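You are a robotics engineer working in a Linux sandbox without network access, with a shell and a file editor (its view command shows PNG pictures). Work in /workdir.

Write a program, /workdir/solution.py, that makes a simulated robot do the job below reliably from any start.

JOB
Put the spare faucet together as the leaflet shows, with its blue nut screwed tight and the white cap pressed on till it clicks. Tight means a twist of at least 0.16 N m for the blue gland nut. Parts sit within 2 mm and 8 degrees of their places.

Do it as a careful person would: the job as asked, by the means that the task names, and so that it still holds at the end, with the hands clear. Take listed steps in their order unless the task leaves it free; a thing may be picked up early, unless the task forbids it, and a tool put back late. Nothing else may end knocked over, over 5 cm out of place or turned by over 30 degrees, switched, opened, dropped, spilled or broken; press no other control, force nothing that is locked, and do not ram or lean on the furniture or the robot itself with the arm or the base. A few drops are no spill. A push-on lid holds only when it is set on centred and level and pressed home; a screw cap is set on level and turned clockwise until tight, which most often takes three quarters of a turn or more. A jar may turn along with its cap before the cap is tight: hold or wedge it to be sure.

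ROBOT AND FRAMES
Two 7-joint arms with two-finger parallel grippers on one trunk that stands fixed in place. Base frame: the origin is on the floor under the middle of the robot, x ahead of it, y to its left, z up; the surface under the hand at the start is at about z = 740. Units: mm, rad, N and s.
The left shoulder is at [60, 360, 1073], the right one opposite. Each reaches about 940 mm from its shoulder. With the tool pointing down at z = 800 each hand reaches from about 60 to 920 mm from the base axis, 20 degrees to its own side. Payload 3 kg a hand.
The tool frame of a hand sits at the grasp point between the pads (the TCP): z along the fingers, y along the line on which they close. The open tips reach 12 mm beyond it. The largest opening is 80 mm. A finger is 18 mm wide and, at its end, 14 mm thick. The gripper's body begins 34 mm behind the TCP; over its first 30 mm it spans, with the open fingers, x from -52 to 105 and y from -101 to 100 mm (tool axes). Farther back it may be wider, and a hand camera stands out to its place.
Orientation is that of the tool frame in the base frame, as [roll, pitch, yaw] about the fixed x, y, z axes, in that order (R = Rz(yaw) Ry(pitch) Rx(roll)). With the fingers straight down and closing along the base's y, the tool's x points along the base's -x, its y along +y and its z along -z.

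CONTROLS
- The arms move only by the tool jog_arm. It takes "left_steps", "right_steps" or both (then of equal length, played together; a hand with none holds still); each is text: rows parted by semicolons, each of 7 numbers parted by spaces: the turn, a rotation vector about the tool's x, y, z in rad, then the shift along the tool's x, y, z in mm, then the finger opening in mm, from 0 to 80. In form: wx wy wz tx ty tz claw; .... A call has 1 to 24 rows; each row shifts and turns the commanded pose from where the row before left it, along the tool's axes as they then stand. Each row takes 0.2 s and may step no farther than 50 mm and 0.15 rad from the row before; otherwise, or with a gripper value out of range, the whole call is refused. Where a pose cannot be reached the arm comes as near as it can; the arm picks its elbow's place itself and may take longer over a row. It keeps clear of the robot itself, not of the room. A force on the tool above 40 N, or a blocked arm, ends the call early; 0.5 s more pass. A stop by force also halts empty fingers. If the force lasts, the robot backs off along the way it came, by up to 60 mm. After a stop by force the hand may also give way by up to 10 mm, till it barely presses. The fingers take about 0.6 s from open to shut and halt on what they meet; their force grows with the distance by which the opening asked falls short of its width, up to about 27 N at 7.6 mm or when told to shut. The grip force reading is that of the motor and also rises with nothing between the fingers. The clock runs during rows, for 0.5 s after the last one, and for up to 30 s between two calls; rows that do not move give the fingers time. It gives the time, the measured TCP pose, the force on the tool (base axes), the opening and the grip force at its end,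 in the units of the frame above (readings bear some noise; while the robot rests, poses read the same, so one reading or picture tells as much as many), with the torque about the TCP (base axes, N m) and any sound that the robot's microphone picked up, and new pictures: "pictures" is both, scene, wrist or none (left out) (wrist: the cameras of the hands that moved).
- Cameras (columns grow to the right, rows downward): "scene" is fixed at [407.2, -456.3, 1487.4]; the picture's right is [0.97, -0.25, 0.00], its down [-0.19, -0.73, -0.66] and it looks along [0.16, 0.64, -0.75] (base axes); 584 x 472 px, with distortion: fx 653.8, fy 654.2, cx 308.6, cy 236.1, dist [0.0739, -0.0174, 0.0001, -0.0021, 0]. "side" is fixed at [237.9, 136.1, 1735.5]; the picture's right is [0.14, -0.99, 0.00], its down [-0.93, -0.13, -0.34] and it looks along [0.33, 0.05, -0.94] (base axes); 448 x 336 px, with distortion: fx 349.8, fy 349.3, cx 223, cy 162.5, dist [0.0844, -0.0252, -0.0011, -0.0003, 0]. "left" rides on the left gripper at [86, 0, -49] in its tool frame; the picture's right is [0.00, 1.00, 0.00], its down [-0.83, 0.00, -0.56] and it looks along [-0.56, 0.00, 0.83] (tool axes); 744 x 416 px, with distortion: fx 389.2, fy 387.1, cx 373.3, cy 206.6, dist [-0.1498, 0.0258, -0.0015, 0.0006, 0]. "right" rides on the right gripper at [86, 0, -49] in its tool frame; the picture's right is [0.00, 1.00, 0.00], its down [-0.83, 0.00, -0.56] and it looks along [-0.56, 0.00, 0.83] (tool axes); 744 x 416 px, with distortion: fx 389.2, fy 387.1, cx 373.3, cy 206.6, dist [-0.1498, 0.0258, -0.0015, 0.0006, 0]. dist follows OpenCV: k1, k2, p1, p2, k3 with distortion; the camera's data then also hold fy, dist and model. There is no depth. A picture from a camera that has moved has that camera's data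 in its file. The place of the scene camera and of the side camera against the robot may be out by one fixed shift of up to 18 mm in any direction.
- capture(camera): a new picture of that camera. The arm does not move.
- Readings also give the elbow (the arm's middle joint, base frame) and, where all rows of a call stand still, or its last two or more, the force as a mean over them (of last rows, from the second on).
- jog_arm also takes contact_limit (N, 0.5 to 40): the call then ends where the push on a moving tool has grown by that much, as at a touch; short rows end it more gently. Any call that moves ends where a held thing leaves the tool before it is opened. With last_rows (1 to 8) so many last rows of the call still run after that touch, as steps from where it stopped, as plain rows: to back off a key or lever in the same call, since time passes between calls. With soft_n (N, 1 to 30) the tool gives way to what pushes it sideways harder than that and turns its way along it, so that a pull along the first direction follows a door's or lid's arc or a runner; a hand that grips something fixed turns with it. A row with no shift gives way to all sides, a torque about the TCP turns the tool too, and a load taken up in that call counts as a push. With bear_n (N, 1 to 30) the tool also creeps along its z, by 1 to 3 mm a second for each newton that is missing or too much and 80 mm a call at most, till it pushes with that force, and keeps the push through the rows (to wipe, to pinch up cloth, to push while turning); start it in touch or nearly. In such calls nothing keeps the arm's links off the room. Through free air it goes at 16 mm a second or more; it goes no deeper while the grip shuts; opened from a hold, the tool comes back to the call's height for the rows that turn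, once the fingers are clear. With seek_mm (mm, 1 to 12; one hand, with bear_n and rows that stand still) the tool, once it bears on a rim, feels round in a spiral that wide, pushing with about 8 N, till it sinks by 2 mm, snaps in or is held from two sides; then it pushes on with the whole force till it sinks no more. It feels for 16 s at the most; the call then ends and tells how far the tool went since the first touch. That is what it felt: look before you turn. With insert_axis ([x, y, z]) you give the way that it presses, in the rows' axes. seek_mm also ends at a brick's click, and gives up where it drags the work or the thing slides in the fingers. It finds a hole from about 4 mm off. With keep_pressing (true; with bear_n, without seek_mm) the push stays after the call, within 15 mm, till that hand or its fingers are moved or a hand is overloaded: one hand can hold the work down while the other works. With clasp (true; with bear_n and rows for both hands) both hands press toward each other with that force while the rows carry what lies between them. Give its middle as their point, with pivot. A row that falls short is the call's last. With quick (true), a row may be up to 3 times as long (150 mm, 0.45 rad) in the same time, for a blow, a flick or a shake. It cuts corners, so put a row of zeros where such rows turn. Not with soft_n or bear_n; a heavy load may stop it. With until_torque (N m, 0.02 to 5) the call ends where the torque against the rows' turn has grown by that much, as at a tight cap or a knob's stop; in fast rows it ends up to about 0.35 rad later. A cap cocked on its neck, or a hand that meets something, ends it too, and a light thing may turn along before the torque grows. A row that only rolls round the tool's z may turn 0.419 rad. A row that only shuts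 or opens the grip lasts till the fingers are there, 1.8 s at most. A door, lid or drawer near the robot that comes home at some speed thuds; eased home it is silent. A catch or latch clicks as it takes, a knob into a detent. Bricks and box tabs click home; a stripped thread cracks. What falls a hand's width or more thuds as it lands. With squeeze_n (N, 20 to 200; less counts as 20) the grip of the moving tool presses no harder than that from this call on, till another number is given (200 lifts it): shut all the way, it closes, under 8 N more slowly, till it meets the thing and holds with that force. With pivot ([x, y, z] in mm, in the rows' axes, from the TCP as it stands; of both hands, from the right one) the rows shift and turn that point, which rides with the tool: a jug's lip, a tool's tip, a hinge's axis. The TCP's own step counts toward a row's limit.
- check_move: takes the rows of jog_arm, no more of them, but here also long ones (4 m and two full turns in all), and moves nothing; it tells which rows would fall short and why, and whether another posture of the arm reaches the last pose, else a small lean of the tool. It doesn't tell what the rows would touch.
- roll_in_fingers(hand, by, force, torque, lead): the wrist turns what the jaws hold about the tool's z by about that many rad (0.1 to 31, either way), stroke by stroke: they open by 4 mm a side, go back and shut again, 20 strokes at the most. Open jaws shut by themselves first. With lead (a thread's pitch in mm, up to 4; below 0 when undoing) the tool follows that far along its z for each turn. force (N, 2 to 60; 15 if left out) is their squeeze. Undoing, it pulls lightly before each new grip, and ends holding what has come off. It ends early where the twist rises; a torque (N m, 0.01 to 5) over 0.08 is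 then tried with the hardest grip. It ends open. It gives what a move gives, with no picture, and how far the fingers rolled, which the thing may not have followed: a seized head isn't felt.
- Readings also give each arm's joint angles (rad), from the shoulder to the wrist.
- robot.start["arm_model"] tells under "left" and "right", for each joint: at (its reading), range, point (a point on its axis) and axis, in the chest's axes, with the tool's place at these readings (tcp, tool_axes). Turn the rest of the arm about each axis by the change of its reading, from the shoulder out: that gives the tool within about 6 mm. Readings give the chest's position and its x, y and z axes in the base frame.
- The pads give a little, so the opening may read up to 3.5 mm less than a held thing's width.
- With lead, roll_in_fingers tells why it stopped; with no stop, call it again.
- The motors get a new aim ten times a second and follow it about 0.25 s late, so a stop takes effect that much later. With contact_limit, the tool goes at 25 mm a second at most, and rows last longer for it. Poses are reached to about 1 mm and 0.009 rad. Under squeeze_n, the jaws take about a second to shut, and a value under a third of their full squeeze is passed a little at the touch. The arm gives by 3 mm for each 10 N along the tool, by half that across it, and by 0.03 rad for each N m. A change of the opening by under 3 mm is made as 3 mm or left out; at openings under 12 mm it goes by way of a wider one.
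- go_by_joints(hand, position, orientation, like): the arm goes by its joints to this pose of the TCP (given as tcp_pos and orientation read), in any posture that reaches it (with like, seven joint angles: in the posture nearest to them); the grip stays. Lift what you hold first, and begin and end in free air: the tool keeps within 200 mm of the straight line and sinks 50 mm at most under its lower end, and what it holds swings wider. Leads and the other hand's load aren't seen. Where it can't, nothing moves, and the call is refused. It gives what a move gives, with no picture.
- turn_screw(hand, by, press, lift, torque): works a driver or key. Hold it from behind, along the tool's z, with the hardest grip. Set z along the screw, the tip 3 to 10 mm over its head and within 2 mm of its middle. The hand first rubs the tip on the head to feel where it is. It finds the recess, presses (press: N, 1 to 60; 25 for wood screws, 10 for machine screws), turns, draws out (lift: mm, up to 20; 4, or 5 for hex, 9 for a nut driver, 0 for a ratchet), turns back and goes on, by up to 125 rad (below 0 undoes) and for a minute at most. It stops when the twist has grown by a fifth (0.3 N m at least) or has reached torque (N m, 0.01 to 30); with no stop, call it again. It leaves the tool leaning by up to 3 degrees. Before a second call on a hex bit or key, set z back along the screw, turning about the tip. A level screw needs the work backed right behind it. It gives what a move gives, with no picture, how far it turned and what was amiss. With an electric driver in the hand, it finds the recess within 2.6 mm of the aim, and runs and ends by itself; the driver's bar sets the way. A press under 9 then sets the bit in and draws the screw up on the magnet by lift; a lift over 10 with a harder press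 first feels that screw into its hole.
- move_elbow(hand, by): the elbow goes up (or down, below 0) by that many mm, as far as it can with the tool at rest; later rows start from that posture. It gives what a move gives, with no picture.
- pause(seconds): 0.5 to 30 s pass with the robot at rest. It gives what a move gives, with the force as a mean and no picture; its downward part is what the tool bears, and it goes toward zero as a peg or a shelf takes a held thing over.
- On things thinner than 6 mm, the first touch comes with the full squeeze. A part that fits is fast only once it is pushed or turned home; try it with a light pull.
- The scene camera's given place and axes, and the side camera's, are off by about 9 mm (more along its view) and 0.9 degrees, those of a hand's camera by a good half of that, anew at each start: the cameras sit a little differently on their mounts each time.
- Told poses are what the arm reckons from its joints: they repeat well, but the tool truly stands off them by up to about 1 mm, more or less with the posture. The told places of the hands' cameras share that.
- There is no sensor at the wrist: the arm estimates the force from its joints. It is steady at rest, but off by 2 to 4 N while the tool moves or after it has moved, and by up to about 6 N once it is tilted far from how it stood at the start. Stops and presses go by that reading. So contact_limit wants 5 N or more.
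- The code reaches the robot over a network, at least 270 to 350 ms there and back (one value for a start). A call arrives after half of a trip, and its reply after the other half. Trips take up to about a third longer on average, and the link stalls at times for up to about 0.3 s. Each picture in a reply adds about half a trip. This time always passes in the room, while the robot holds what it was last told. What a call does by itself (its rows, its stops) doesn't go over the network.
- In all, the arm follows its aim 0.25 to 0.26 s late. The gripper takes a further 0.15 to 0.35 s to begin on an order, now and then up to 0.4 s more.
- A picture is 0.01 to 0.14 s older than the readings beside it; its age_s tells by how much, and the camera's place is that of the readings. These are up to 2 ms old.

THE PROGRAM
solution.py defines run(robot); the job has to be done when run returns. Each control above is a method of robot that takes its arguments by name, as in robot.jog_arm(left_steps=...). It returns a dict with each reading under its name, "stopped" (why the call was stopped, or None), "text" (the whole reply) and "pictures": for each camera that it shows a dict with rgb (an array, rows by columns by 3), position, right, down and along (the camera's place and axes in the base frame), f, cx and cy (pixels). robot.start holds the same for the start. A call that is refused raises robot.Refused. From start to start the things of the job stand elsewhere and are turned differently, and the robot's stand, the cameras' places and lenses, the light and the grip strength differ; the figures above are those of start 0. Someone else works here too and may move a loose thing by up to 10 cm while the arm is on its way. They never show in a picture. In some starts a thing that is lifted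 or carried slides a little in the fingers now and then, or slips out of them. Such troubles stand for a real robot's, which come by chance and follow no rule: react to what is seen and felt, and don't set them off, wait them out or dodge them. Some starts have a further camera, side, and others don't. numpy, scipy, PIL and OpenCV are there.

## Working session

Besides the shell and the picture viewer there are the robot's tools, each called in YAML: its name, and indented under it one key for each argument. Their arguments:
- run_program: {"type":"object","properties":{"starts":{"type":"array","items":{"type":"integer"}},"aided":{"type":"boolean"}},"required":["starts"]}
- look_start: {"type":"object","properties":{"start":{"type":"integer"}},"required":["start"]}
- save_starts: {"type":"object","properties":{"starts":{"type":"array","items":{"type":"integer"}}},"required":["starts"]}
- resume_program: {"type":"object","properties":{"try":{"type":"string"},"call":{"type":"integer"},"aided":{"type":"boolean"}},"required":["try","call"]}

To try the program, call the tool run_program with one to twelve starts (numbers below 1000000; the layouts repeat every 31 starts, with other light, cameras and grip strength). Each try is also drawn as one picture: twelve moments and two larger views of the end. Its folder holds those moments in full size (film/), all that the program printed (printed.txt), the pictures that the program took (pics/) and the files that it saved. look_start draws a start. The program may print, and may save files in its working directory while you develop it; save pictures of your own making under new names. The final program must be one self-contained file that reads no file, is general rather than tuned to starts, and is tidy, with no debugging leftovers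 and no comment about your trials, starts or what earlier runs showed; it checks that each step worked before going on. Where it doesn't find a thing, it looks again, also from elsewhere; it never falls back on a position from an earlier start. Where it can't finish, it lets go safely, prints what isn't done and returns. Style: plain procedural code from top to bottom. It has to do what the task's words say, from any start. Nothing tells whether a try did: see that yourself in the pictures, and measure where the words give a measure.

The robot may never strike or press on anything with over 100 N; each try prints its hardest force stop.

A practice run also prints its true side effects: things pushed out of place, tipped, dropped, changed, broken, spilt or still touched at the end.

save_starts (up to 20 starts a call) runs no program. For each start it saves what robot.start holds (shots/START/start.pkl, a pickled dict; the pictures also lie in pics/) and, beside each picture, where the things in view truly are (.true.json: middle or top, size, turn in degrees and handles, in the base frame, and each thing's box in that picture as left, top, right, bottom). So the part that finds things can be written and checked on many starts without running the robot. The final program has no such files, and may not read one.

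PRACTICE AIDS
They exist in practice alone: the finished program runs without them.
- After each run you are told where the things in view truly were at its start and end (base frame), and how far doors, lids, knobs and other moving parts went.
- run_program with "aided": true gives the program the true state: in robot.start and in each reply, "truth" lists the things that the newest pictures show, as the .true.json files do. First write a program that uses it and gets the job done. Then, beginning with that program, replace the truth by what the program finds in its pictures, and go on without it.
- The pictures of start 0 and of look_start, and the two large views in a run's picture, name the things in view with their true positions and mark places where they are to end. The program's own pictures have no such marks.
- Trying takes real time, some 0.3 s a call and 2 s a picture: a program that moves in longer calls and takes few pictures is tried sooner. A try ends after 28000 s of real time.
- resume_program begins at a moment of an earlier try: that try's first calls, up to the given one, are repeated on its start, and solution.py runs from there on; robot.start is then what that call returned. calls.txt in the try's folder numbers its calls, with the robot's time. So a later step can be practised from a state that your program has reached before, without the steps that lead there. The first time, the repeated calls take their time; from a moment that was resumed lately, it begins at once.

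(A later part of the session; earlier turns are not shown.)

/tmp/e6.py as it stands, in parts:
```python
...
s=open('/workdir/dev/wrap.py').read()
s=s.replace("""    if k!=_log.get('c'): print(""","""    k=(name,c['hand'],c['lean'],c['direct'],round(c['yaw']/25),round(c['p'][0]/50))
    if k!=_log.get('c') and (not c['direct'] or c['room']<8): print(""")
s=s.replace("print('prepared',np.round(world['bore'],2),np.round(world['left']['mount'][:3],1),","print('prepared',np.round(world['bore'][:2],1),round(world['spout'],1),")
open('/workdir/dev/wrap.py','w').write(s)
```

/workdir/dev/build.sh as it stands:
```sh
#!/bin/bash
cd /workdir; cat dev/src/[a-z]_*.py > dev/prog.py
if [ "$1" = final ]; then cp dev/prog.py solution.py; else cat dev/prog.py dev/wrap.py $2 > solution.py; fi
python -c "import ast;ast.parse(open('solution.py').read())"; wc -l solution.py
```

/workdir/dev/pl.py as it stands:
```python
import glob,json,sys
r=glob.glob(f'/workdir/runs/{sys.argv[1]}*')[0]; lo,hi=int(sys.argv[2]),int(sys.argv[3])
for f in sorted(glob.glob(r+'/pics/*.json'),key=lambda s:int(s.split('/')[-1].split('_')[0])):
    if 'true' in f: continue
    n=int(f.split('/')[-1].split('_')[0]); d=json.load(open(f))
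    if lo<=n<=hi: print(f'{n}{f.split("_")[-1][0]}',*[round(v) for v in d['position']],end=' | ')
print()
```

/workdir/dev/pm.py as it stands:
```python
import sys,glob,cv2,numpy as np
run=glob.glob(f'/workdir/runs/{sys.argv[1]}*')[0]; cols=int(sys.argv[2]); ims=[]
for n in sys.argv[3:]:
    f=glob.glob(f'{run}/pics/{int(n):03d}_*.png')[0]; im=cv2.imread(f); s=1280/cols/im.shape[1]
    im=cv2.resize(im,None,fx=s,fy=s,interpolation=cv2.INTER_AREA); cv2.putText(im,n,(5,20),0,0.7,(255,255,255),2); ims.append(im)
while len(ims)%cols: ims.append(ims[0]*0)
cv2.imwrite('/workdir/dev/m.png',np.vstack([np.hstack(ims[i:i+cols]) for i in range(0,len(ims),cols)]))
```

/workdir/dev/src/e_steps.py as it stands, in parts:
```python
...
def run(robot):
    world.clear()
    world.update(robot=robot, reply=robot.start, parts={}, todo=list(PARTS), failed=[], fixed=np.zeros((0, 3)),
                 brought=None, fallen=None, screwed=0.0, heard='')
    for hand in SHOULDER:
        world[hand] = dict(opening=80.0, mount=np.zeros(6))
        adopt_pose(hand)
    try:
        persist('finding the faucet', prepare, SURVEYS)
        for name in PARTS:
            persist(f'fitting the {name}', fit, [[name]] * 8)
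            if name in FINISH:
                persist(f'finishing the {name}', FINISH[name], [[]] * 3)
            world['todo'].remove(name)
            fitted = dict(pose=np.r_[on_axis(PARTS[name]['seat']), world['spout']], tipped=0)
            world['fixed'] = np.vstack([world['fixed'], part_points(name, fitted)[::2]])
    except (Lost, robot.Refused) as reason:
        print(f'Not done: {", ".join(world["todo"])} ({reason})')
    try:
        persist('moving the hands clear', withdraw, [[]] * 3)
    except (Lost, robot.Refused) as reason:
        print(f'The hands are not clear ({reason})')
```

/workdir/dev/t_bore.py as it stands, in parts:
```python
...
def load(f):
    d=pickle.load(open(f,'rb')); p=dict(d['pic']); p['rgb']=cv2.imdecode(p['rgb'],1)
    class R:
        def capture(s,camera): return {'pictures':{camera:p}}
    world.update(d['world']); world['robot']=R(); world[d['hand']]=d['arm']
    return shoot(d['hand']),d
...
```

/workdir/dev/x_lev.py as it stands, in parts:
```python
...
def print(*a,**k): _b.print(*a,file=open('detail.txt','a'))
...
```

```bash
cd /workdir && cat dev/t_end.py; python dev/pl.py 069_start6037 0 70
```

```text
"""per run: strainer in the bore, and the lever's handle at the end"""
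import glob,cv2,json,sys,numpy as np
ims=[]
for r in sorted(sum([glob.glob('runs/'+a+'_start*') for a in sys.argv[1:]],[])):
    fs=sorted(glob.glob(r+'/pics/*_left.json'),key=lambda s:int(s.split('/')[-1].split('_')[0]))
    ds=[json.load(open(f)) for f in fs]; last=ds[-1]['position']
    c=[f for f,d in zip(fs,ds) if 950<d['position'][2]<985 and abs(d['position'][1]-last[1])<45 and 15<d['position'][0]-last[0]<75 and d['along'][0]>0.3 and d['along'][2]<-0.7]
    a=np.zeros((116,116,3),np.uint8)
    if c:
        a=cv2.resize(cv2.imread(c[0][:-4]+'png')[0:130,308:438],(116,116),interpolation=cv2.INTER_AREA)
        a=np.clip(255*(a/255.)**0.6,0,255).astype(np.uint8)
    im=cv2.imread(fs[-1][:-4]+'png')[20:270,335:410]; im=cv2.resize(im,(116,300),interpolation=cv2.INTER_CUBIC)
    g=im[...,0].astype(float); m=np.median(g[40:140,45:70]); im=cv2.cvtColor(np.clip((g-m)*6+128,0,255).astype(np.uint8),cv2.COLOR_GRAY2BGR)
    cv2.putText(a,r.split('start')[1],(2,14),0,0.5,(255,255,255),2); ims.append(np.vstack([a,im]))
while len(ims)%11: ims.append(ims[0]*0)
cv2.imwrite('dev/m.png',np.vstack([np.hstack(ims[i:i+11]) for i in range(0,len(ims),11)]))
0l 393 491 1120 | 0s 204 -485 1436 | 0s 346 125 1773 | 0r 397 33 1136 | 21l 548 84 1086 | 27l 595 334 1105 | 33l 408 335 1125 | 42l 411 2 1120 | 46l 530 164 1061 | 49l 580 135 1065 | 54l 582 133 1004 | 56l 564 84 974 | 63l 662 202 964 | 70l 632 44 964 | 
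```

```bash
cd /workdir && python dev/pl.py 069_start6037 70 420; ls runs/069_start6037/film; sed -n 75,130p runs/069_start6037/calls.txt | tr '\n' ';'
```

```text
70l 632 44 964 | 76l 586 187 955 | 80l 586 137 939 | 85l 783 420 850 | 91l 784 418 846 | 111l 334 -34 863 | 117l 334 -35 844 | 132l 592 116 957 | 136l 631 116 982 | 138l 641 147 982 | 140l 540 83 1098 | 143l 589 331 1119 | 146l 403 331 1139 | 155l 404 0 1136 | 162l 480 -20 935 | 170l 416 29 840 | 174l 412 25 864 | 177l 412 26 845 | 190l 591 116 957 | 193l 631 116 982 | 198l 641 148 982 | 200l 539 82 1099 | 204l 588 330 1118 | 209l 403 331 1139 | 214l 404 1 1134 | 221l 585 81 936 | 227l 506 116 899 | 233l 471 7 811 | 238l 474 8 806 | 250l 591 115 957 | 253l 631 115 982 | 256l 641 147 982 | 260l 540 81 1098 | 262l 589 330 1118 | 265l 403 330 1138 | 274l 404 0 1135 | 278l 562 66 935 | 284l 489 102 900 | 288l 481 28 863 | 290l 481 28 844 | 301l 591 115 956 | 304l 630 116 982 | 306l 641 147 982 | 308l 539 82 1098 | 314l 589 330 1118 | 318l 403 330 1138 | 323l 404 0 1134 | 327l 520 116 935 | 336l 444 148 839 | 348l 490 96 908 | 352l 496 97 904 | 385l 395 -92 934 | 390l 374 -120 912 | 392l 376 -116 908 | 407l 591 115 957 | 412l 632 116 982 | 414l 641 147 983 | 416l 540 82 1099 | 419l 589 330 1119 | 
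00_0s.png
01_48s.png
02_97s.png
03_139s.png
04_221s.png
05_346s.png
06_531s.png
07_695s.png
08_855s.png
09_999s.png
10_1232s.png
11_1484s.png
75 101.6 s capture;76 103.2 s jog_arm;77 105.0 s jog_arm;78 106.0 s jog_arm;79 106.9 s jog_arm;80 107.9 s jog_arm;81 109.5 s jog_arm;82 111.5 s jog_arm;83 117.1 s jog_arm;84 119.1 s jog_arm;85 120.0 s jog_arm;86 122.8 s jog_arm;87 124.2 s jog_arm;88 126.1 s jog_arm;89 127.9 s jog_arm;90 129.5 s jog_arm;91 129.8 s capture;92 131.4 s jog_arm;93 132.3 s jog_arm;94 133.3 s jog_arm;95 134.3 s jog_arm;96 134.6 s capture;97 136.2 s jog_arm;98 138.0 s jog_arm;99 139.0 s jog_arm;100 140.5 s jog_arm;101 142.7 s jog_arm;102 144.9 s jog_arm;103 146.4 s jog_arm;104 148.7 s jog_arm;105 149.6 s jog_arm;106 150.6 s jog_arm;107 151.6 s jog_arm;108 152.6 s jog_arm;109 152.8 s capture;110 154.0 s jog_arm;111 155.2 s jog_arm;112 155.5 s capture;113 158.7 s jog_arm;114 158.9 s capture;115 161.4 s jog_arm;116 161.6 s capture;117 164.6 s jog_arm;118 164.9 s capture;119 166.7 s jog_arm;120 168.3 s jog_arm;121 168.5 s capture;122 170.3 s jog_arm;123 171.9 s jog_arm;124 173.5 s jog_arm;125 175.0 s jog_arm;126 176.0 s jog_arm;127 177.0 s jog_arm;128 178.0 s jog_arm;129 178.2 s capture;130 184.8 s jog_arm;
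```

```bash
cd /workdir && cat > /tmp/q.py <<'E'
import glob,cv2,json,sys,numpy as np
# the picture in which the strainer is accepted: the last top view of the bore before the seat ring is fetched
ims=[]
for r in ['runs/069_start6027','runs/069_start6037','runs/069_start6038','runs/069_start6042']:
    fs=sorted(glob.glob(r+'/pics/*_left.json'),key=lambda s:int(s.split('/')[-1].split('_')[0]))
    ds=[json.load(open(f)) for f in fs]
    c=[(f,d) for f,d in zip(fs,ds) if 960<d['position'][2]<990 and d['along'][2]<-0.7 and int(f.split('/')[-1].split('_')[0])>85]
    print(r,[(f.split('/')[-1].split('_')[0],np.round(d['position']).astype(int).tolist()) for f,d in c][:24])
E
python /tmp/q.py
```

```text
runs/069_start6027 [('133', [756, 48, 967]), ('137', [756, 48, 967]), ('276', [756, 48, 968]), ('305', [758, 48, 969]), ('335', [757, 49, 968]), ('339', [757, 48, 968]), ('366', [756, 48, 968]), ('410', [714, 70, 983]), ('437', [713, 68, 984]), ('708', [714, 69, 983])]
runs/069_start6037 [('136', [631, 116, 982]), ('138', [641, 147, 982]), ('193', [631, 116, 982]), ('198', [641, 148, 982]), ('253', [631, 115, 982]), ('256', [641, 147, 982]), ('304', [630, 116, 982]), ('306', [641, 147, 982]), ('412', [632, 116, 982]), ('414', [641, 147, 983]), ('474', [631, 116, 982]), ('527', [631, 116, 982]), ('529', [641, 147, 982]), ('580', [631, 116, 982]), ('618', [631, 116, 983]), ('620', [631, 116, 982]), ('655', [630, 115, 982])]
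runs/069_start6038 [('109', [773, 52, 970]), ('143', [773, 53, 971]), ('275', [774, 54, 970]), ('282', [773, 53, 970]), ('311', [773, 53, 970]), ('367', [766, 24, 985]), ('401', [766, 24, 986]), ('580', [767, 25, 986])]
runs/069_start6042 [('119', [632, 117, 979]), ('160', [633, 116, 979]), ('200', [633, 117, 980]), ('202', [633, 117, 980]), ('229', [633, 116, 979])]
```

```bash
cd /workdir && cat > /tmp/q.py <<'E'
import glob,cv2,numpy as np
def g(r,n): return cv2.imread(glob.glob(f'runs/069_start{r}/pics/{n}_left.png')[0])
row=[]
for r,n in [(6027,133),(6027,276),(6037,474),(6038,109),(6042,119)]:
    a=cv2.resize(g(r,n)[0:200,273:473],(240,240),interpolation=cv2.INTER_CUBIC); a=np.clip(255*(a/255.)**0.6,0,255).astype(np.uint8)
    cv2.putText(a,f'{r}:{n}',(2,14),0,0.5,(255,255,255),2); row.append(a)
row2=[]
for r,n in [(6037,117),(6037,177),(6037,238),(6037,290),(6037,392)]:
    a=cv2.resize(g(r,n)[:,164:580],(240,240),interpolation=cv2.INTER_AREA); cv2.putText(a,f'{r}:{n}',(2,14),0,0.5,(255,255,255),2); row2.append(a)
a=g(6038,580); b=cv2.resize(a,(1200,670))[0:400]
cv2.imwrite('dev/m.png',np.vstack([np.hstack(row),np.hstack(row2),b]))
E
python /tmp/q.py
```

```text
(no output)
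```

View /workdir/dev/m.png

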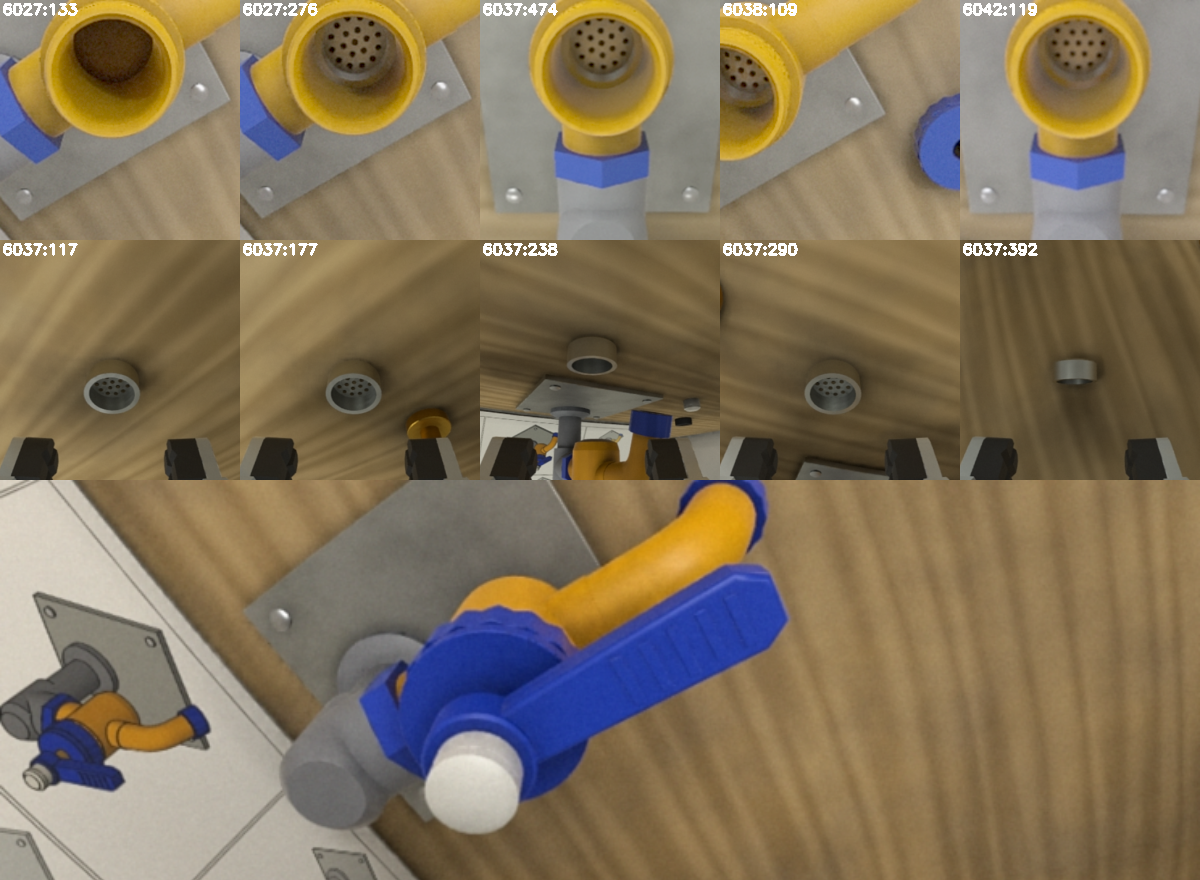

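```bash
cd /workdir && python dev/pl.py 069_start6039 80 420
```

```text
81l 653 473 830 | 99l 658 169 941 | 107l 698 169 966 | 112l 536 50 863 | 114l 537 49 830 | 138l 657 168 942 | 145l 698 169 966 | 158l 460 423 862 | 162l 461 424 830 | 191l 657 169 942 | 213l 657 170 941 | 221l 697 170 966 | 226l 704 187 966 | 233l 555 81 1080 | 236l 603 334 1099 | 242l 414 333 1118 | 251l 415 -2 1114 | 256l 451 4 913 | 261l 451 86 862 | 263l 450 86 829 | 287l 658 169 941 | 295l 697 168 966 | 302l 697 170 966 | 309l 614 338 879 | 315l 615 337 846 | 335l 697 170 966 | 361l 542 406 864 | 364l 543 405 830 | 382l 668 169 981 | 388l 510 34 863 | 390l 509 34 829 | 407l 668 168 981 | 
```

```bash
cd /workdir && python dev/pm.py 069_start6039 3 162 191 213 221 226 236 256 263 295; sed -n 150,235p runs/069_start6039/calls.txt | tr '\n' ';'
```

```text
150 211.3 s jog_arm;151 212.3 s jog_arm;152 213.3 s jog_arm;153 214.4 s jog_arm;154 216.5 s jog_arm;155 218.6 s jog_arm;156 220.7 s jog_arm;157 222.1 s jog_arm;158 223.6 s jog_arm;159 224.9 s jog_arm;160 226.0 s jog_arm;161 226.3 s capture;162 227.8 s jog_arm;163 229.1 s jog_arm;164 230.5 s jog_arm;165 232.3 s jog_arm;166 234.0 s jog_arm;167 235.6 s jog_arm;168 241.5 s jog_arm;169 243.4 s jog_arm;170 245.1 s move_elbow;171 247.0 s jog_arm;172 248.1 s jog_arm;173 250.5 s jog_arm;174 252.2 s jog_arm;175 254.3 s jog_arm;176 259.9 s jog_arm;177 261.7 s jog_arm;178 263.1 s jog_arm;179 264.1 s jog_arm;180 264.4 s capture;181 265.9 s jog_arm;182 267.1 s jog_arm;183 268.2 s jog_arm;184 269.2 s jog_arm;185 270.3 s jog_arm;186 271.3 s jog_arm;187 271.7 s capture;188 272.9 s jog_arm;189 276.0 s jog_arm;190 277.1 s jog_arm;191 278.1 s jog_arm;192 278.4 s capture;193 280.1 s jog_arm;194 282.5 s jog_arm;195 283.6 s jog_arm;196 284.6 s jog_arm;197 285.6 s jog_arm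;198 285.9 s capture;199 289.0 s jog_arm;200 290.1 s jog_arm;201 290.4 s capture;202 292.3 s jog_arm;203 294.1 s jog_arm;204 295.1 s jog_arm;205 296.2 s jog_arm;206 297.2 s jog_arm;207 297.6 s capture;208 299.5 s jog_arm;209 301.1 s jog_arm;210 302.8 s jog_arm;211 304.4 s jog_arm;212 305.5 s jog_arm;213 306.5 s jog_arm;214 307.5 s jog_arm;215 307.9 s capture;216 314.2 s jog_arm;217 315.9 s jog_arm;218 316.9 s jog_arm;219 317.3 s capture;220 319.6 s jog_arm;221 322.8 s jog_arm;222 324.5 s jog_arm;223 325.6 s jog_arm;224 325.9 s capture;225 327.9 s jog_arm;226 328.2 s capture;227 329.9 s jog_arm;228 331.8 s jog_arm;229 332.9 s jog_arm;230 333.9 s jog_arm;231 336.1 s jog_arm;232 338.1 s jog_arm;233 343.8 s jog_arm;234 345.9 s jog_arm;235 347.1 s jog_arm;
```

View /workdir/dev/m.png

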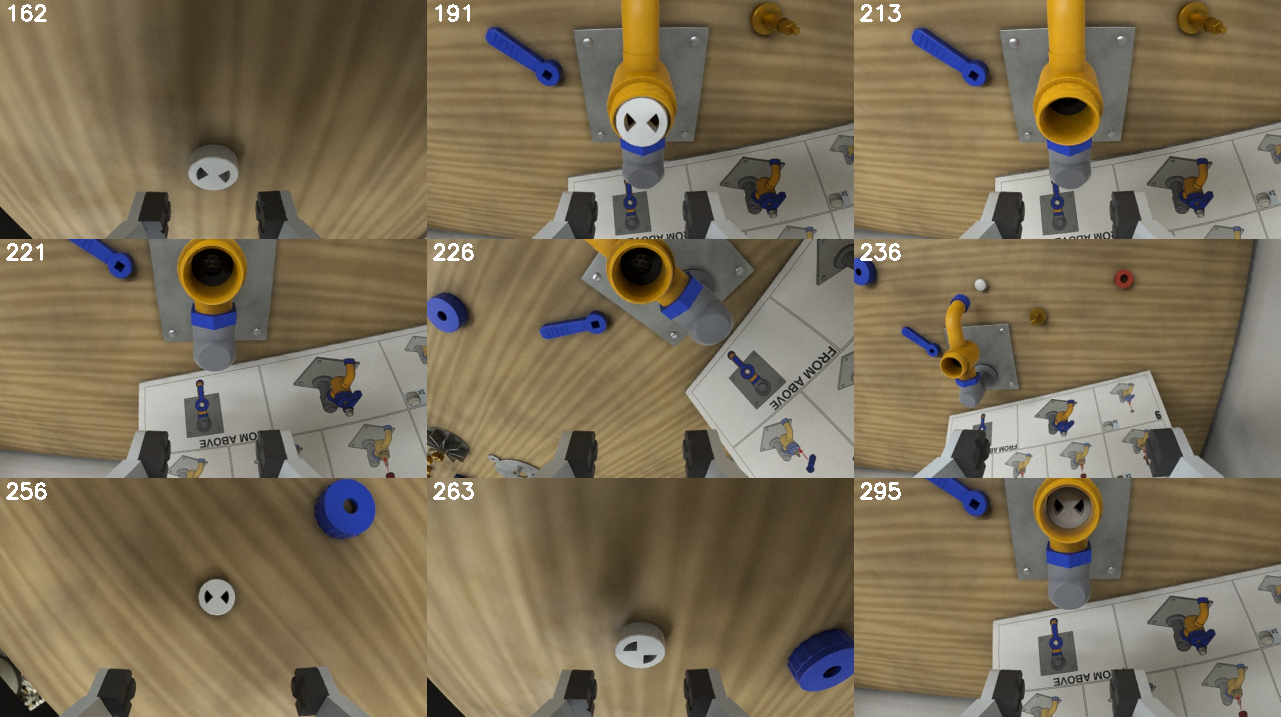

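```bash
cd /workdir && grep -n "\[\[name\]\] \* 8" dev/src/*.py && sed -i 's/\[\[name\]\] \* 8/[[name]] * 14/' dev/src/e_steps.py && dev/build.sh final && diff solution.py dev/final_v4.py; cp solution.py dev/final_v5.py; md5sum solution.py
```

```text
dev/src/e_steps.py:296:            persist(f'fitting the {name}', fit, [[name]] * 8)
1470 solution.py
1459c1459
<             persist(f'fitting the {name}', fit, [[name]] * 14)
---
>             persist(f'fitting the {name}', fit, [[name]] * 8)
2505cfcdd802b5a48dbee2374b974e72  solution.py
```

run_program:
  starts: [7006,7007,7008,7009,7010,7011,7012,7013,7014,7015,7016,7017]

```text
start 7006: the program ran to its end; ended at 697 s after 422 calls; force stops 0; side effects: none; picture: runs/070_start7006/film.png
truly, at the start (base frame, mm): steel strainer cup middle [523.0, 339.0, 746.0], turned 26.0 degrees; black seat ring middle [761.0, 17.0, 745.0], turned -22.0 degrees; white valve disc middle [453.0, 209.0, 745.0], turned 14.0 degrees; brass spindle middle [549.0, -76.0, 766.0], turned 70.0 degrees; red packing ring middle [622.0, 95.0, 745.0], turned 74.0 degrees; blue faucet lever middle [670.0, 246.0, 746.0], turned 32.0 degrees; blue gland nut middle [587.0, 8.0, 748.0], turned 95.0 degrees; white lever cap middle [723.0, 469.0, 746.0], turned 109.0 degrees; fan wheel middle [620.0, -360.0, 761.0], turned -90.0 degrees
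truly, at the end (base frame, mm): steel strainer cup middle [720.0, 170.0, 800.0], turned 31.0 degrees; black seat ring middle [720.0, 169.0, 811.0], turned 6.0 degrees; white valve disc middle [720.0, 171.0, 822.0], turned 91.0 degrees; brass spindle middle [720.0, 170.0, 854.0], turned 90.0 degrees; red packing ring middle [720.0, 170.0, 841.0], turned 45.0 degrees; blue faucet lever middle [691.0, 169.0, 867.0], turned -180.0 degrees; blue gland nut middle [720.0, 170.0, 844.0], turned 126.0 degrees; white lever cap middle [720.0, 170.0, 880.0], turned 99.0 degrees; faucet leaflet middle [976.0, 243.0, 873.0], turned -91.0 degrees; fan wheel middle [620.0, -360.0, 761.0], turned -90.0 degrees

start 7007: the program ran to its end; ended at 1051 s after 630 calls; force stops 0; side effects: none; picture: runs/070_start7007/film.png
truly, at the start (base frame, mm): steel strainer cup middle [759.0, 276.0, 746.0], turned -43.0 degrees; black seat ring middle [448.0, -97.0, 745.0], turned -55.0 degrees; white valve disc middle [602.0, 349.0, 745.0], turned -3.0 degrees; brass spindle middle [610.0, -163.0, 766.0], turned -162.0 degrees; red packing ring middle [468.0, 229.0, 745.0], turned 15.0 degrees; blue faucet lever middle [757.0, -69.0, 746.0], turned -138.0 degrees; blue gland nut middle [535.0, -72.0, 748.0], turned 162.0 degrees; white lever cap middle [518.0, 270.0, 746.0], turned 166.0 degrees
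truly, at the end (base frame, mm): steel strainer cup middle [670.0, 70.0, 800.0], turned -31.0 degrees; black seat ring middle [670.0, 70.0, 811.0], turned -4.0 degrees; white valve disc middle [670.0, 70.0, 822.0], turned 91.0 degrees; brass spindle middle [670.0, 70.0, 854.0], turned 180.0 degrees; red packing ring middle [670.0, 70.0, 841.0], turned 36.0 degrees; blue faucet lever middle [642.0, 70.0, 867.0], turned 180.0 degrees; blue gland nut middle [670.0, 70.0, 844.0], turned -152.0 degrees; white lever cap middle [670.0, 70.0, 880.0], turned 155.0 degrees; fan wheel middle [570.0, -460.0, 761.0], turned -90.0 degrees
fitting the spindle: stopped in row 5 (left hand): the held thing left the tool; the commanded pose is now the measured one
fitting the spindle: stopped in row 2 (left hand): the held thing left the tool; the commanded pose is now the measured one

start 7008: the program ran to its end; ended at 1045 s after 664 calls; force stops 0; side effects: none; picture: runs/070_start7008/film.png
truly, at the start (base frame, mm): steel strainer cup middle [643.0, 419.0, 746.0], turned 145.0 degrees; black seat ring middle [573.0, 287.0, 745.0], turned -80.0 degrees; white valve disc middle [705.0, 444.0, 745.0], turned -44.0 degrees; brass spindle middle [640.0, 163.0, 766.0], turned 53.0 degrees; red packing ring middle [641.0, 80.0, 745.0], turned -175.0 degrees; blue faucet lever middle [702.0, 21.0, 746.0], turned -12.0 degrees; blue gland nut middle [531.0, -85.0, 748.0], turned -169.0 degrees; white lever cap middle [716.0, 361.0, 746.0], turned 145.0 degrees; faucet leaflet middle [940.0, 142.0, 873.0], turned -86.0 degrees
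truly, at the end (base frame, mm): steel strainer cup middle [720.0, 120.0, 800.0], turned 149.0 degrees; black seat ring middle [720.0, 120.0, 811.0], turned -70.0 degrees; white valve disc middle [720.0, 120.0, 822.0], turned -88.0 degrees; brass spindle middle [720.0, 120.0, 854.0], turned -90.0 degrees; red packing ring middle [720.0, 120.0, 841.0], turned 166.0 degrees; blue faucet lever middle [692.0, 120.0, 867.0], turned 180.0 degrees; blue gland nut middle [720.0, 120.0, 844.0], turned -124.0 degrees; white lever cap middle [720.0, 120.0, 880.0], turned 145.0 degrees; fan wheel middle [620.0, -410.0, 761.0], turned -90.0 degrees; faucet leaflet middle [940.0, 142.0, 873.0], turned -86.0 degrees
fitting the spindle: stopped in row 5 (left hand): the held thing left the tool; the commanded pose is now the measured one
fitting the lever: stopped in row 2 (left hand): the held thing left the tool; the commanded pose is now the measured one
fitting the lever: stopped in row 6 (left hand): the held thing left the tool; the commanded pose is now the measured one

start 7009: the program ran to its end; ended at 762 s after 480 calls; force stops 0; side effects: none; picture: runs/070_start7009/film.png
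truly, at the start (base frame, mm): steel strainer cup middle [539.0, 342.0, 746.0], turned -75.0 degrees; black seat ring middle [530.0, 124.0, 745.0], turned -103.0 degrees; white valve disc middle [650.0, 0.0, 745.0], turned -175.0 degrees; brass spindle middle [688.0, -217.0, 766.0], turned -114.0 degrees; red packing ring middle [681.0, 219.0, 745.0], turned -86.0 degrees; blue faucet lever middle [569.0, -98.0, 746.0], turned 53.0 degrees; blue gland nut middle [566.0, 241.0, 748.0], turned -95.0 degrees; white lever cap middle [495.0, 222.0, 746.0], turned -8.0 degrees
truly, at the end (base frame, mm): steel strainer cup middle [670.0, 120.0, 800.0], turned -76.0 degrees; black seat ring middle [670.0, 120.0, 811.0], turned -59.0 degrees; white valve disc middle [670.0, 120.0, 822.0], turned 91.0 degrees; brass spindle middle [670.0, 120.0, 854.0], turned -90.0 degrees; red packing ring middle [670.0, 120.0, 841.0], turned -7.0 degrees; blue faucet lever middle [642.0, 120.0, 867.0], turned 180.0 degrees; blue gland nut middle [670.0, 120.0, 844.0], turned -71.0 degrees; white lever cap middle [670.0, 120.0, 880.0], turned 12.0 degrees; fan wheel middle [570.0, -410.0, 761.0], turned -90.0 degrees

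start 7010: the program ran to its end; ended at 944 s after 577 calls; force stops 0; side effects: none; picture: runs/070_start7010/film.png
truly, at the start (base frame, mm): steel strainer cup middle [564.0, 104.0, 746.0], turned 28.0 degrees; black seat ring middle [618.0, 36.0, 745.0], turned -151.0 degrees; white valve disc middle [471.0, 142.0, 745.0], turned 81.0 degrees; brass spindle middle [698.0, -230.0, 766.0], turned 2.0 degrees; red packing ring middle [677.0, 334.0, 745.0], turned -108.0 degrees; blue faucet lever middle [609.0, -79.0, 746.0], turned 62.0 degrees; blue gland nut middle [568.0, 189.0, 748.0], turned -79.0 degrees; white lever cap middle [679.0, -41.0, 746.0], turned 44.0 degrees; faucet leaflet middle [923.0, 46.0, 873.0], turned -96.0 degrees
truly, at the end (base frame, mm): steel strainer cup middle [720.0, 70.0, 800.0], turned 52.0 degrees; black seat ring middle [720.0, 70.0, 811.0], turned -143.0 degrees; white valve disc middle [720.0, 70.0, 822.0], turned 90.0 degrees; brass spindle middle [720.0, 70.0, 854.0], turned 89.0 degrees; red packing ring middle [720.0, 70.0, 841.0], turned -108.0 degrees; blue faucet lever middle [692.0, 70.0, 867.0], turned 179.0 degrees; blue gland nut middle [720.0, 70.0, 844.0], turned -59.0 degrees; white lever cap middle [720.0, 70.0, 880.0], turned -11.0 degrees; fan wheel middle [620.0, -460.0, 761.0], turned -90.0 degrees
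fitting the lever: stopped in row 5 (left hand): the held thing left the tool; the commanded pose is now the measured one

start 7011: the program ran to its end; ended at 230 s after 158 calls; force stops 0; side effects: none; picture: runs/070_start7011/film.png
truly, at the start (base frame, mm): steel strainer cup middle [823.0, 243.0, 746.0], turned -134.0 degrees; black seat ring middle [812.0, -145.0, 745.0], turned 96.0 degrees; white valve disc middle [653.0, -18.0, 745.0], turned 54.0 degrees; brass spindle middle [731.0, 194.0, 766.0], turned -15.0 degrees; red packing ring middle [594.0, 194.0, 745.0], turned -19.0 degrees; blue faucet lever middle [503.0, -68.0, 746.0], turned -109.0 degrees; blue gland nut middle [626.0, 74.0, 748.0], turned -63.0 degrees; white lever cap middle [735.0, -61.0, 746.0], turned -2.0 degrees
truly, at the end (base frame, mm): steel strainer cup middle [823.0, 243.0, 746.0], turned -134.0 degrees; black seat ring middle [812.0, -145.0, 745.0], turned 96.0 degrees; white valve disc middle [653.0, -18.0, 745.0], turned 54.0 degrees; brass spindle middle [731.0, 194.0, 766.0], turned -15.0 degrees; red packing ring middle [594.0, 194.0, 745.0], turned -19.0 degrees; blue faucet lever middle [503.0, -68.0, 746.0], turned -109.0 degrees; blue gland nut middle [626.0, 74.0, 748.0], turned -63.0 degrees; white lever cap middle [735.0, -61.0, 746.0], turned -2.0 degrees; fan wheel middle [620.0, -460.0, 761.0], turned -90.0 degrees
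finding the faucet: the spout was not seen
finding the faucet: the spout was not seen
finding the faucet: the spout was not seen
Not done: strainer, seat ring, disc, spindle, packing ring, nut, lever, cap (finding the faucet failed 3 times)

start 7012: the program ran to its end; ended at 830 s after 506 calls; force stops 0; side effects: none; picture: runs/070_start7012/film.png
truly, at the start (base frame, mm): steel strainer cup middle [561.0, -27.0, 746.0], turned 37.0 degrees; black seat ring middle [648.0, 299.0, 745.0], turned 174.0 degrees; white valve disc middle [600.0, 97.0, 745.0], turned -95.0 degrees; brass spindle middle [678.0, -119.0, 766.0], turned -39.0 degrees; red packing ring middle [713.0, 417.0, 745.0], turned -69.0 degrees; blue faucet lever middle [773.0, -7.0, 746.0], turned 6.0 degrees; blue gland nut middle [586.0, -190.0, 748.0], turned 122.0 degrees; white lever cap middle [505.0, 112.0, 746.0], turned 156.0 degrees
truly, at the end (base frame, mm): steel strainer cup middle [670.0, 70.0, 800.0], turned 69.0 degrees; black seat ring middle [671.0, 70.0, 811.0], turned -178.0 degrees; white valve disc middle [670.0, 70.0, 822.0], turned 90.0 degrees; brass spindle middle [670.0, 70.0, 854.0], turned 0.0 degrees; red packing ring middle [670.0, 70.0, 841.0], turned -79.0 degrees; blue faucet lever middle [642.0, 69.0, 867.0], turned -180.0 degrees; blue gland nut middle [670.0, 70.0, 844.0], turned 175.0 degrees; white lever cap middle [670.0, 70.0, 880.0], turned -174.0 degrees; fan wheel middle [570.0, -460.0, 761.0], turned -90.0 degrees; faucet leaflet middle [929.0, 154.0, 873.0], turned -89.0 degrees

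start 7013: the program ran to its end; ended at 1102 s after 641 calls; force stops 0; side effects: none; picture: runs/070_start7013/film.png
truly, at the start (base frame, mm): steel strainer cup middle [829.0, 213.0, 746.0], turned 89.0 degrees; black seat ring middle [720.0, -205.0, 745.0], turned 164.0 degrees; white valve disc middle [749.0, -32.0, 745.0], turned 88.0 degrees; brass spindle middle [868.0, -150.0, 766.0], turned 29.0 degrees; red packing ring middle [844.0, 273.0, 745.0], turned 86.0 degrees; blue faucet lever middle [658.0, -97.0, 746.0], turned -109.0 degrees; blue gland nut middle [746.0, 184.0, 748.0], turned 87.0 degrees; white lever cap middle [593.0, 13.0, 746.0], turned 91.0 degrees
truly, at the end (base frame, mm): steel strainer cup middle [770.0, 70.0, 800.0], turned 54.0 degrees; black seat ring middle [770.0, 70.0, 811.0], turned -157.0 degrees; white valve disc middle [770.0, 70.0, 822.0], turned 91.0 degrees; brass spindle middle [770.0, 70.0, 854.0], turned 90.0 degrees; red packing ring middle [770.0, 70.0, 841.0], turned 100.0 degrees; blue faucet lever middle [742.0, 70.0, 867.0], turned -180.0 degrees; blue gland nut middle [770.0, 70.0, 844.0], turned 140.0 degrees; white lever cap middle [770.0, 70.0, 880.0], turned 121.0 degrees; fan wheel middle [670.0, -460.0, 761.0], turned -90.0 degrees
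fitting the seat ring: the looks of the right camera do not agree

start 7014: the program ran to its end; ended at 670 s after 388 calls; force stops 0; side effects: none; picture: runs/070_start7014/film.png
truly, at the start (base frame, mm): steel strainer cup middle [616.0, 262.0, 746.0], turned -74.0 degrees; black seat ring middle [610.0, -32.0, 745.0], turned 95.0 degrees; white valve disc middle [600.0, 354.0, 745.0], turned -64.0 degrees; brass spindle middle [503.0, -125.0, 766.0], turned -35.0 degrees; red packing ring middle [472.0, 117.0, 745.0], turned -56.0 degrees; blue faucet lever middle [565.0, -242.0, 746.0], turned -30.0 degrees; blue gland nut middle [668.0, 189.0, 748.0], turned -93.0 degrees; white lever cap middle [724.0, 407.0, 746.0], turned -1.0 degrees
truly, at the end (base frame, mm): steel strainer cup middle [721.0, 70.0, 800.0], turned -63.0 degrees; black seat ring middle [720.0, 70.0, 811.0], turned 166.0 degrees; white valve disc middle [720.0, 70.0, 822.0], turned 90.0 degrees; brass spindle middle [720.0, 70.0, 854.0], turned 0.0 degrees; red packing ring middle [720.0, 70.0, 841.0], turned -25.0 degrees; blue faucet lever middle [692.0, 70.0, 867.0], turned 180.0 degrees; blue gland nut middle [720.0, 70.0, 844.0], turned -46.0 degrees; white lever cap middle [720.0, 70.0, 880.0], turned -1.0 degrees; fan wheel middle [620.0, -460.0, 761.0], turned -90.0 degrees

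start 7015: the program ran to its end; ended at 776 s after 483 calls; force stops 0; side effects: none; picture: runs/070_start7015/film.png
truly, at the start (base frame, mm): steel strainer cup middle [476.0, 231.0, 746.0], turned 84.0 degrees; black seat ring middle [725.0, -170.0, 745.0], turned 143.0 degrees; white valve disc middle [694.0, -83.0, 745.0], turned -111.0 degrees; brass spindle middle [755.0, -84.0, 766.0], turned 1.0 degrees; red packing ring middle [546.0, 59.0, 745.0], turned -40.0 degrees; blue faucet lever middle [599.0, -204.0, 746.0], turned -107.0 degrees; blue gland nut middle [677.0, 222.0, 748.0], turned -73.0 degrees; white lever cap middle [646.0, -22.0, 746.0], turned -20.0 degrees; fan wheel middle [620.0, -460.0, 761.0], turned -90.0 degrees
truly, at the end (base frame, mm): steel strainer cup middle [720.0, 70.0, 800.0], turned 106.0 degrees; black seat ring middle [720.0, 71.0, 811.0], turned -151.0 degrees; white valve disc middle [720.0, 70.0, 822.0], turned -91.0 degrees; brass spindle middle [720.0, 70.0, 854.0], turned 91.0 degrees; red packing ring middle [720.0, 70.0, 841.0], turned -11.0 degrees; blue faucet lever middle [692.0, 69.0, 867.0], turned -179.0 degrees; blue gland nut middle [720.0, 70.0, 844.0], turned -59.0 degrees; white lever cap middle [720.0, 70.0, 880.0], turned -80.0 degrees; fan wheel middle [620.0, -460.0, 761.0], turned -90.0 degrees

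start 7016: the program ran to its end; ended at 668 s after 411 calls; force stops 0; side effects: none; picture: runs/070_start7016/film.png
truly, at the start (base frame, mm): steel strainer cup middle [650.0, 325.0, 746.0], turned -64.0 degrees; black seat ring middle [582.0, 163.0, 745.0], turned -110.0 degrees; white valve disc middle [549.0, 309.0, 745.0], turned 94.0 degrees; brass spindle middle [627.0, 236.0, 766.0], turned -137.0 degrees; red packing ring middle [633.0, 452.0, 745.0], turned 138.0 degrees; blue faucet lever middle [698.0, -89.0, 746.0], turned -22.0 degrees; blue gland nut middle [730.0, 51.0, 748.0], turned -21.0 degrees; white lever cap middle [567.0, 118.0, 746.0], turned 74.0 degrees
truly, at the end (base frame, mm): steel strainer cup middle [720.0, 170.0, 800.0], turned -93.0 degrees; black seat ring middle [720.0, 170.0, 811.0], turned -160.0 degrees; white valve disc middle [720.0, 170.0, 822.0], turned 88.0 degrees; brass spindle middle [720.0, 170.0, 854.0], turned -90.0 degrees; red packing ring middle [720.0, 170.0, 841.0], turned 129.0 degrees; blue faucet lever middle [692.0, 169.0, 867.0], turned -180.0 degrees; blue gland nut middle [720.0, 170.0, 844.0], turned -92.0 degrees; white lever cap middle [720.0, 170.0, 880.0], turned 94.0 degrees; fan wheel middle [620.0, -360.0, 761.0], turned -90.0 degrees

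start 7017: the program ran to its end; ended at 775 s after 479 calls; force stops 0; side effects: none; picture: runs/070_start7017/film.png
truly, at the start (base frame, mm): steel strainer cup middle [718.0, 259.0, 746.0], turned -98.0 degrees; black seat ring middle [522.0, -174.0, 745.0], turned 22.0 degrees; white valve disc middle [494.0, 181.0, 745.0], turned 173.0 degrees; brass spindle middle [577.0, -191.0, 766.0], turned 81.0 degrees; red packing ring middle [491.0, 277.0, 745.0], turned -79.0 degrees; blue faucet lever middle [740.0, -187.0, 746.0], turned -105.0 degrees; blue gland nut middle [647.0, -112.0, 748.0], turned -94.0 degrees; white lever cap middle [594.0, 190.0, 746.0], turned 89.0 degrees
truly, at the end (base frame, mm): steel strainer cup middle [720.0, 71.0, 800.0], turned -89.0 degrees; white valve disc middle [720.0, 71.0, 822.0], turned -89.0 degrees; brass spindle middle [720.0, 70.0, 854.0], turned 89.0 degrees; red packing ring middle [720.0, 70.0, 841.0], turned -70.0 degrees; blue faucet lever middle [692.0, 70.0, 867.0], turned 179.0 degrees; blue gland nut middle [720.0, 70.0, 844.0], turned -52.0 degrees; white lever cap middle [720.0, 70.0, 880.0], turned 109.0 degrees; fan wheel middle [620.0, -460.0, 761.0], turned -90.0 degrees; faucet leaflet middle [917.0, 162.0, 873.0], turned -87.0 degrees
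```

```bash
cd /workdir && python dev/pl.py 070_start7011 0 80; cat dev/pm.py
```

```text
0l 411 281 1078 | 0s 793 -437 1547 | 0s 392 190 1715 | 0r 511 -132 1110 | 12l 549 84 1086 | 14l 596 335 1105 | 18l 408 336 1124 | 27l 412 2 1120 | 33l 581 132 1061 | 37l 629 88 1064 | 40l 631 86 1005 | 44l 610 38 975 | 48l 710 156 965 | 54l 680 -7 965 | 61l 635 137 954 | 66l 635 87 939 | 73l 579 -83 1082 | 77l 648 190 1101 | 
import sys,glob,cv2,numpy as np
run=glob.glob(f'/workdir/runs/{sys.argv[1]}*')[0]; cols=int(sys.argv[2]); ims=[]
for n in sys.argv[3:]:
    f=glob.glob(f'{run}/pics/{int(n):03d}_*.png')[0]; im=cv2.imread(f); s=1280/cols/im.shape[1]
    im=cv2.resize(im,None,fx=s,fy=s,interpolation=cv2.INTER_AREA); cv2.putText(im,n,(5,20),0,0.7,(255,255,255),2); ims.append(im)
while len(ims)%cols: ims.append(ims[0]*0)
cv2.imwrite('/workdir/dev/m.png',np.vstack([np.hstack(ims[i:i+cols]) for i in range(0,len(ims),cols)]))
```

```bash
cd /workdir && python dev/pm.py 070_start7011 3 12 33 37 40 44 48 54 61 66
```

```text
(no output)
```

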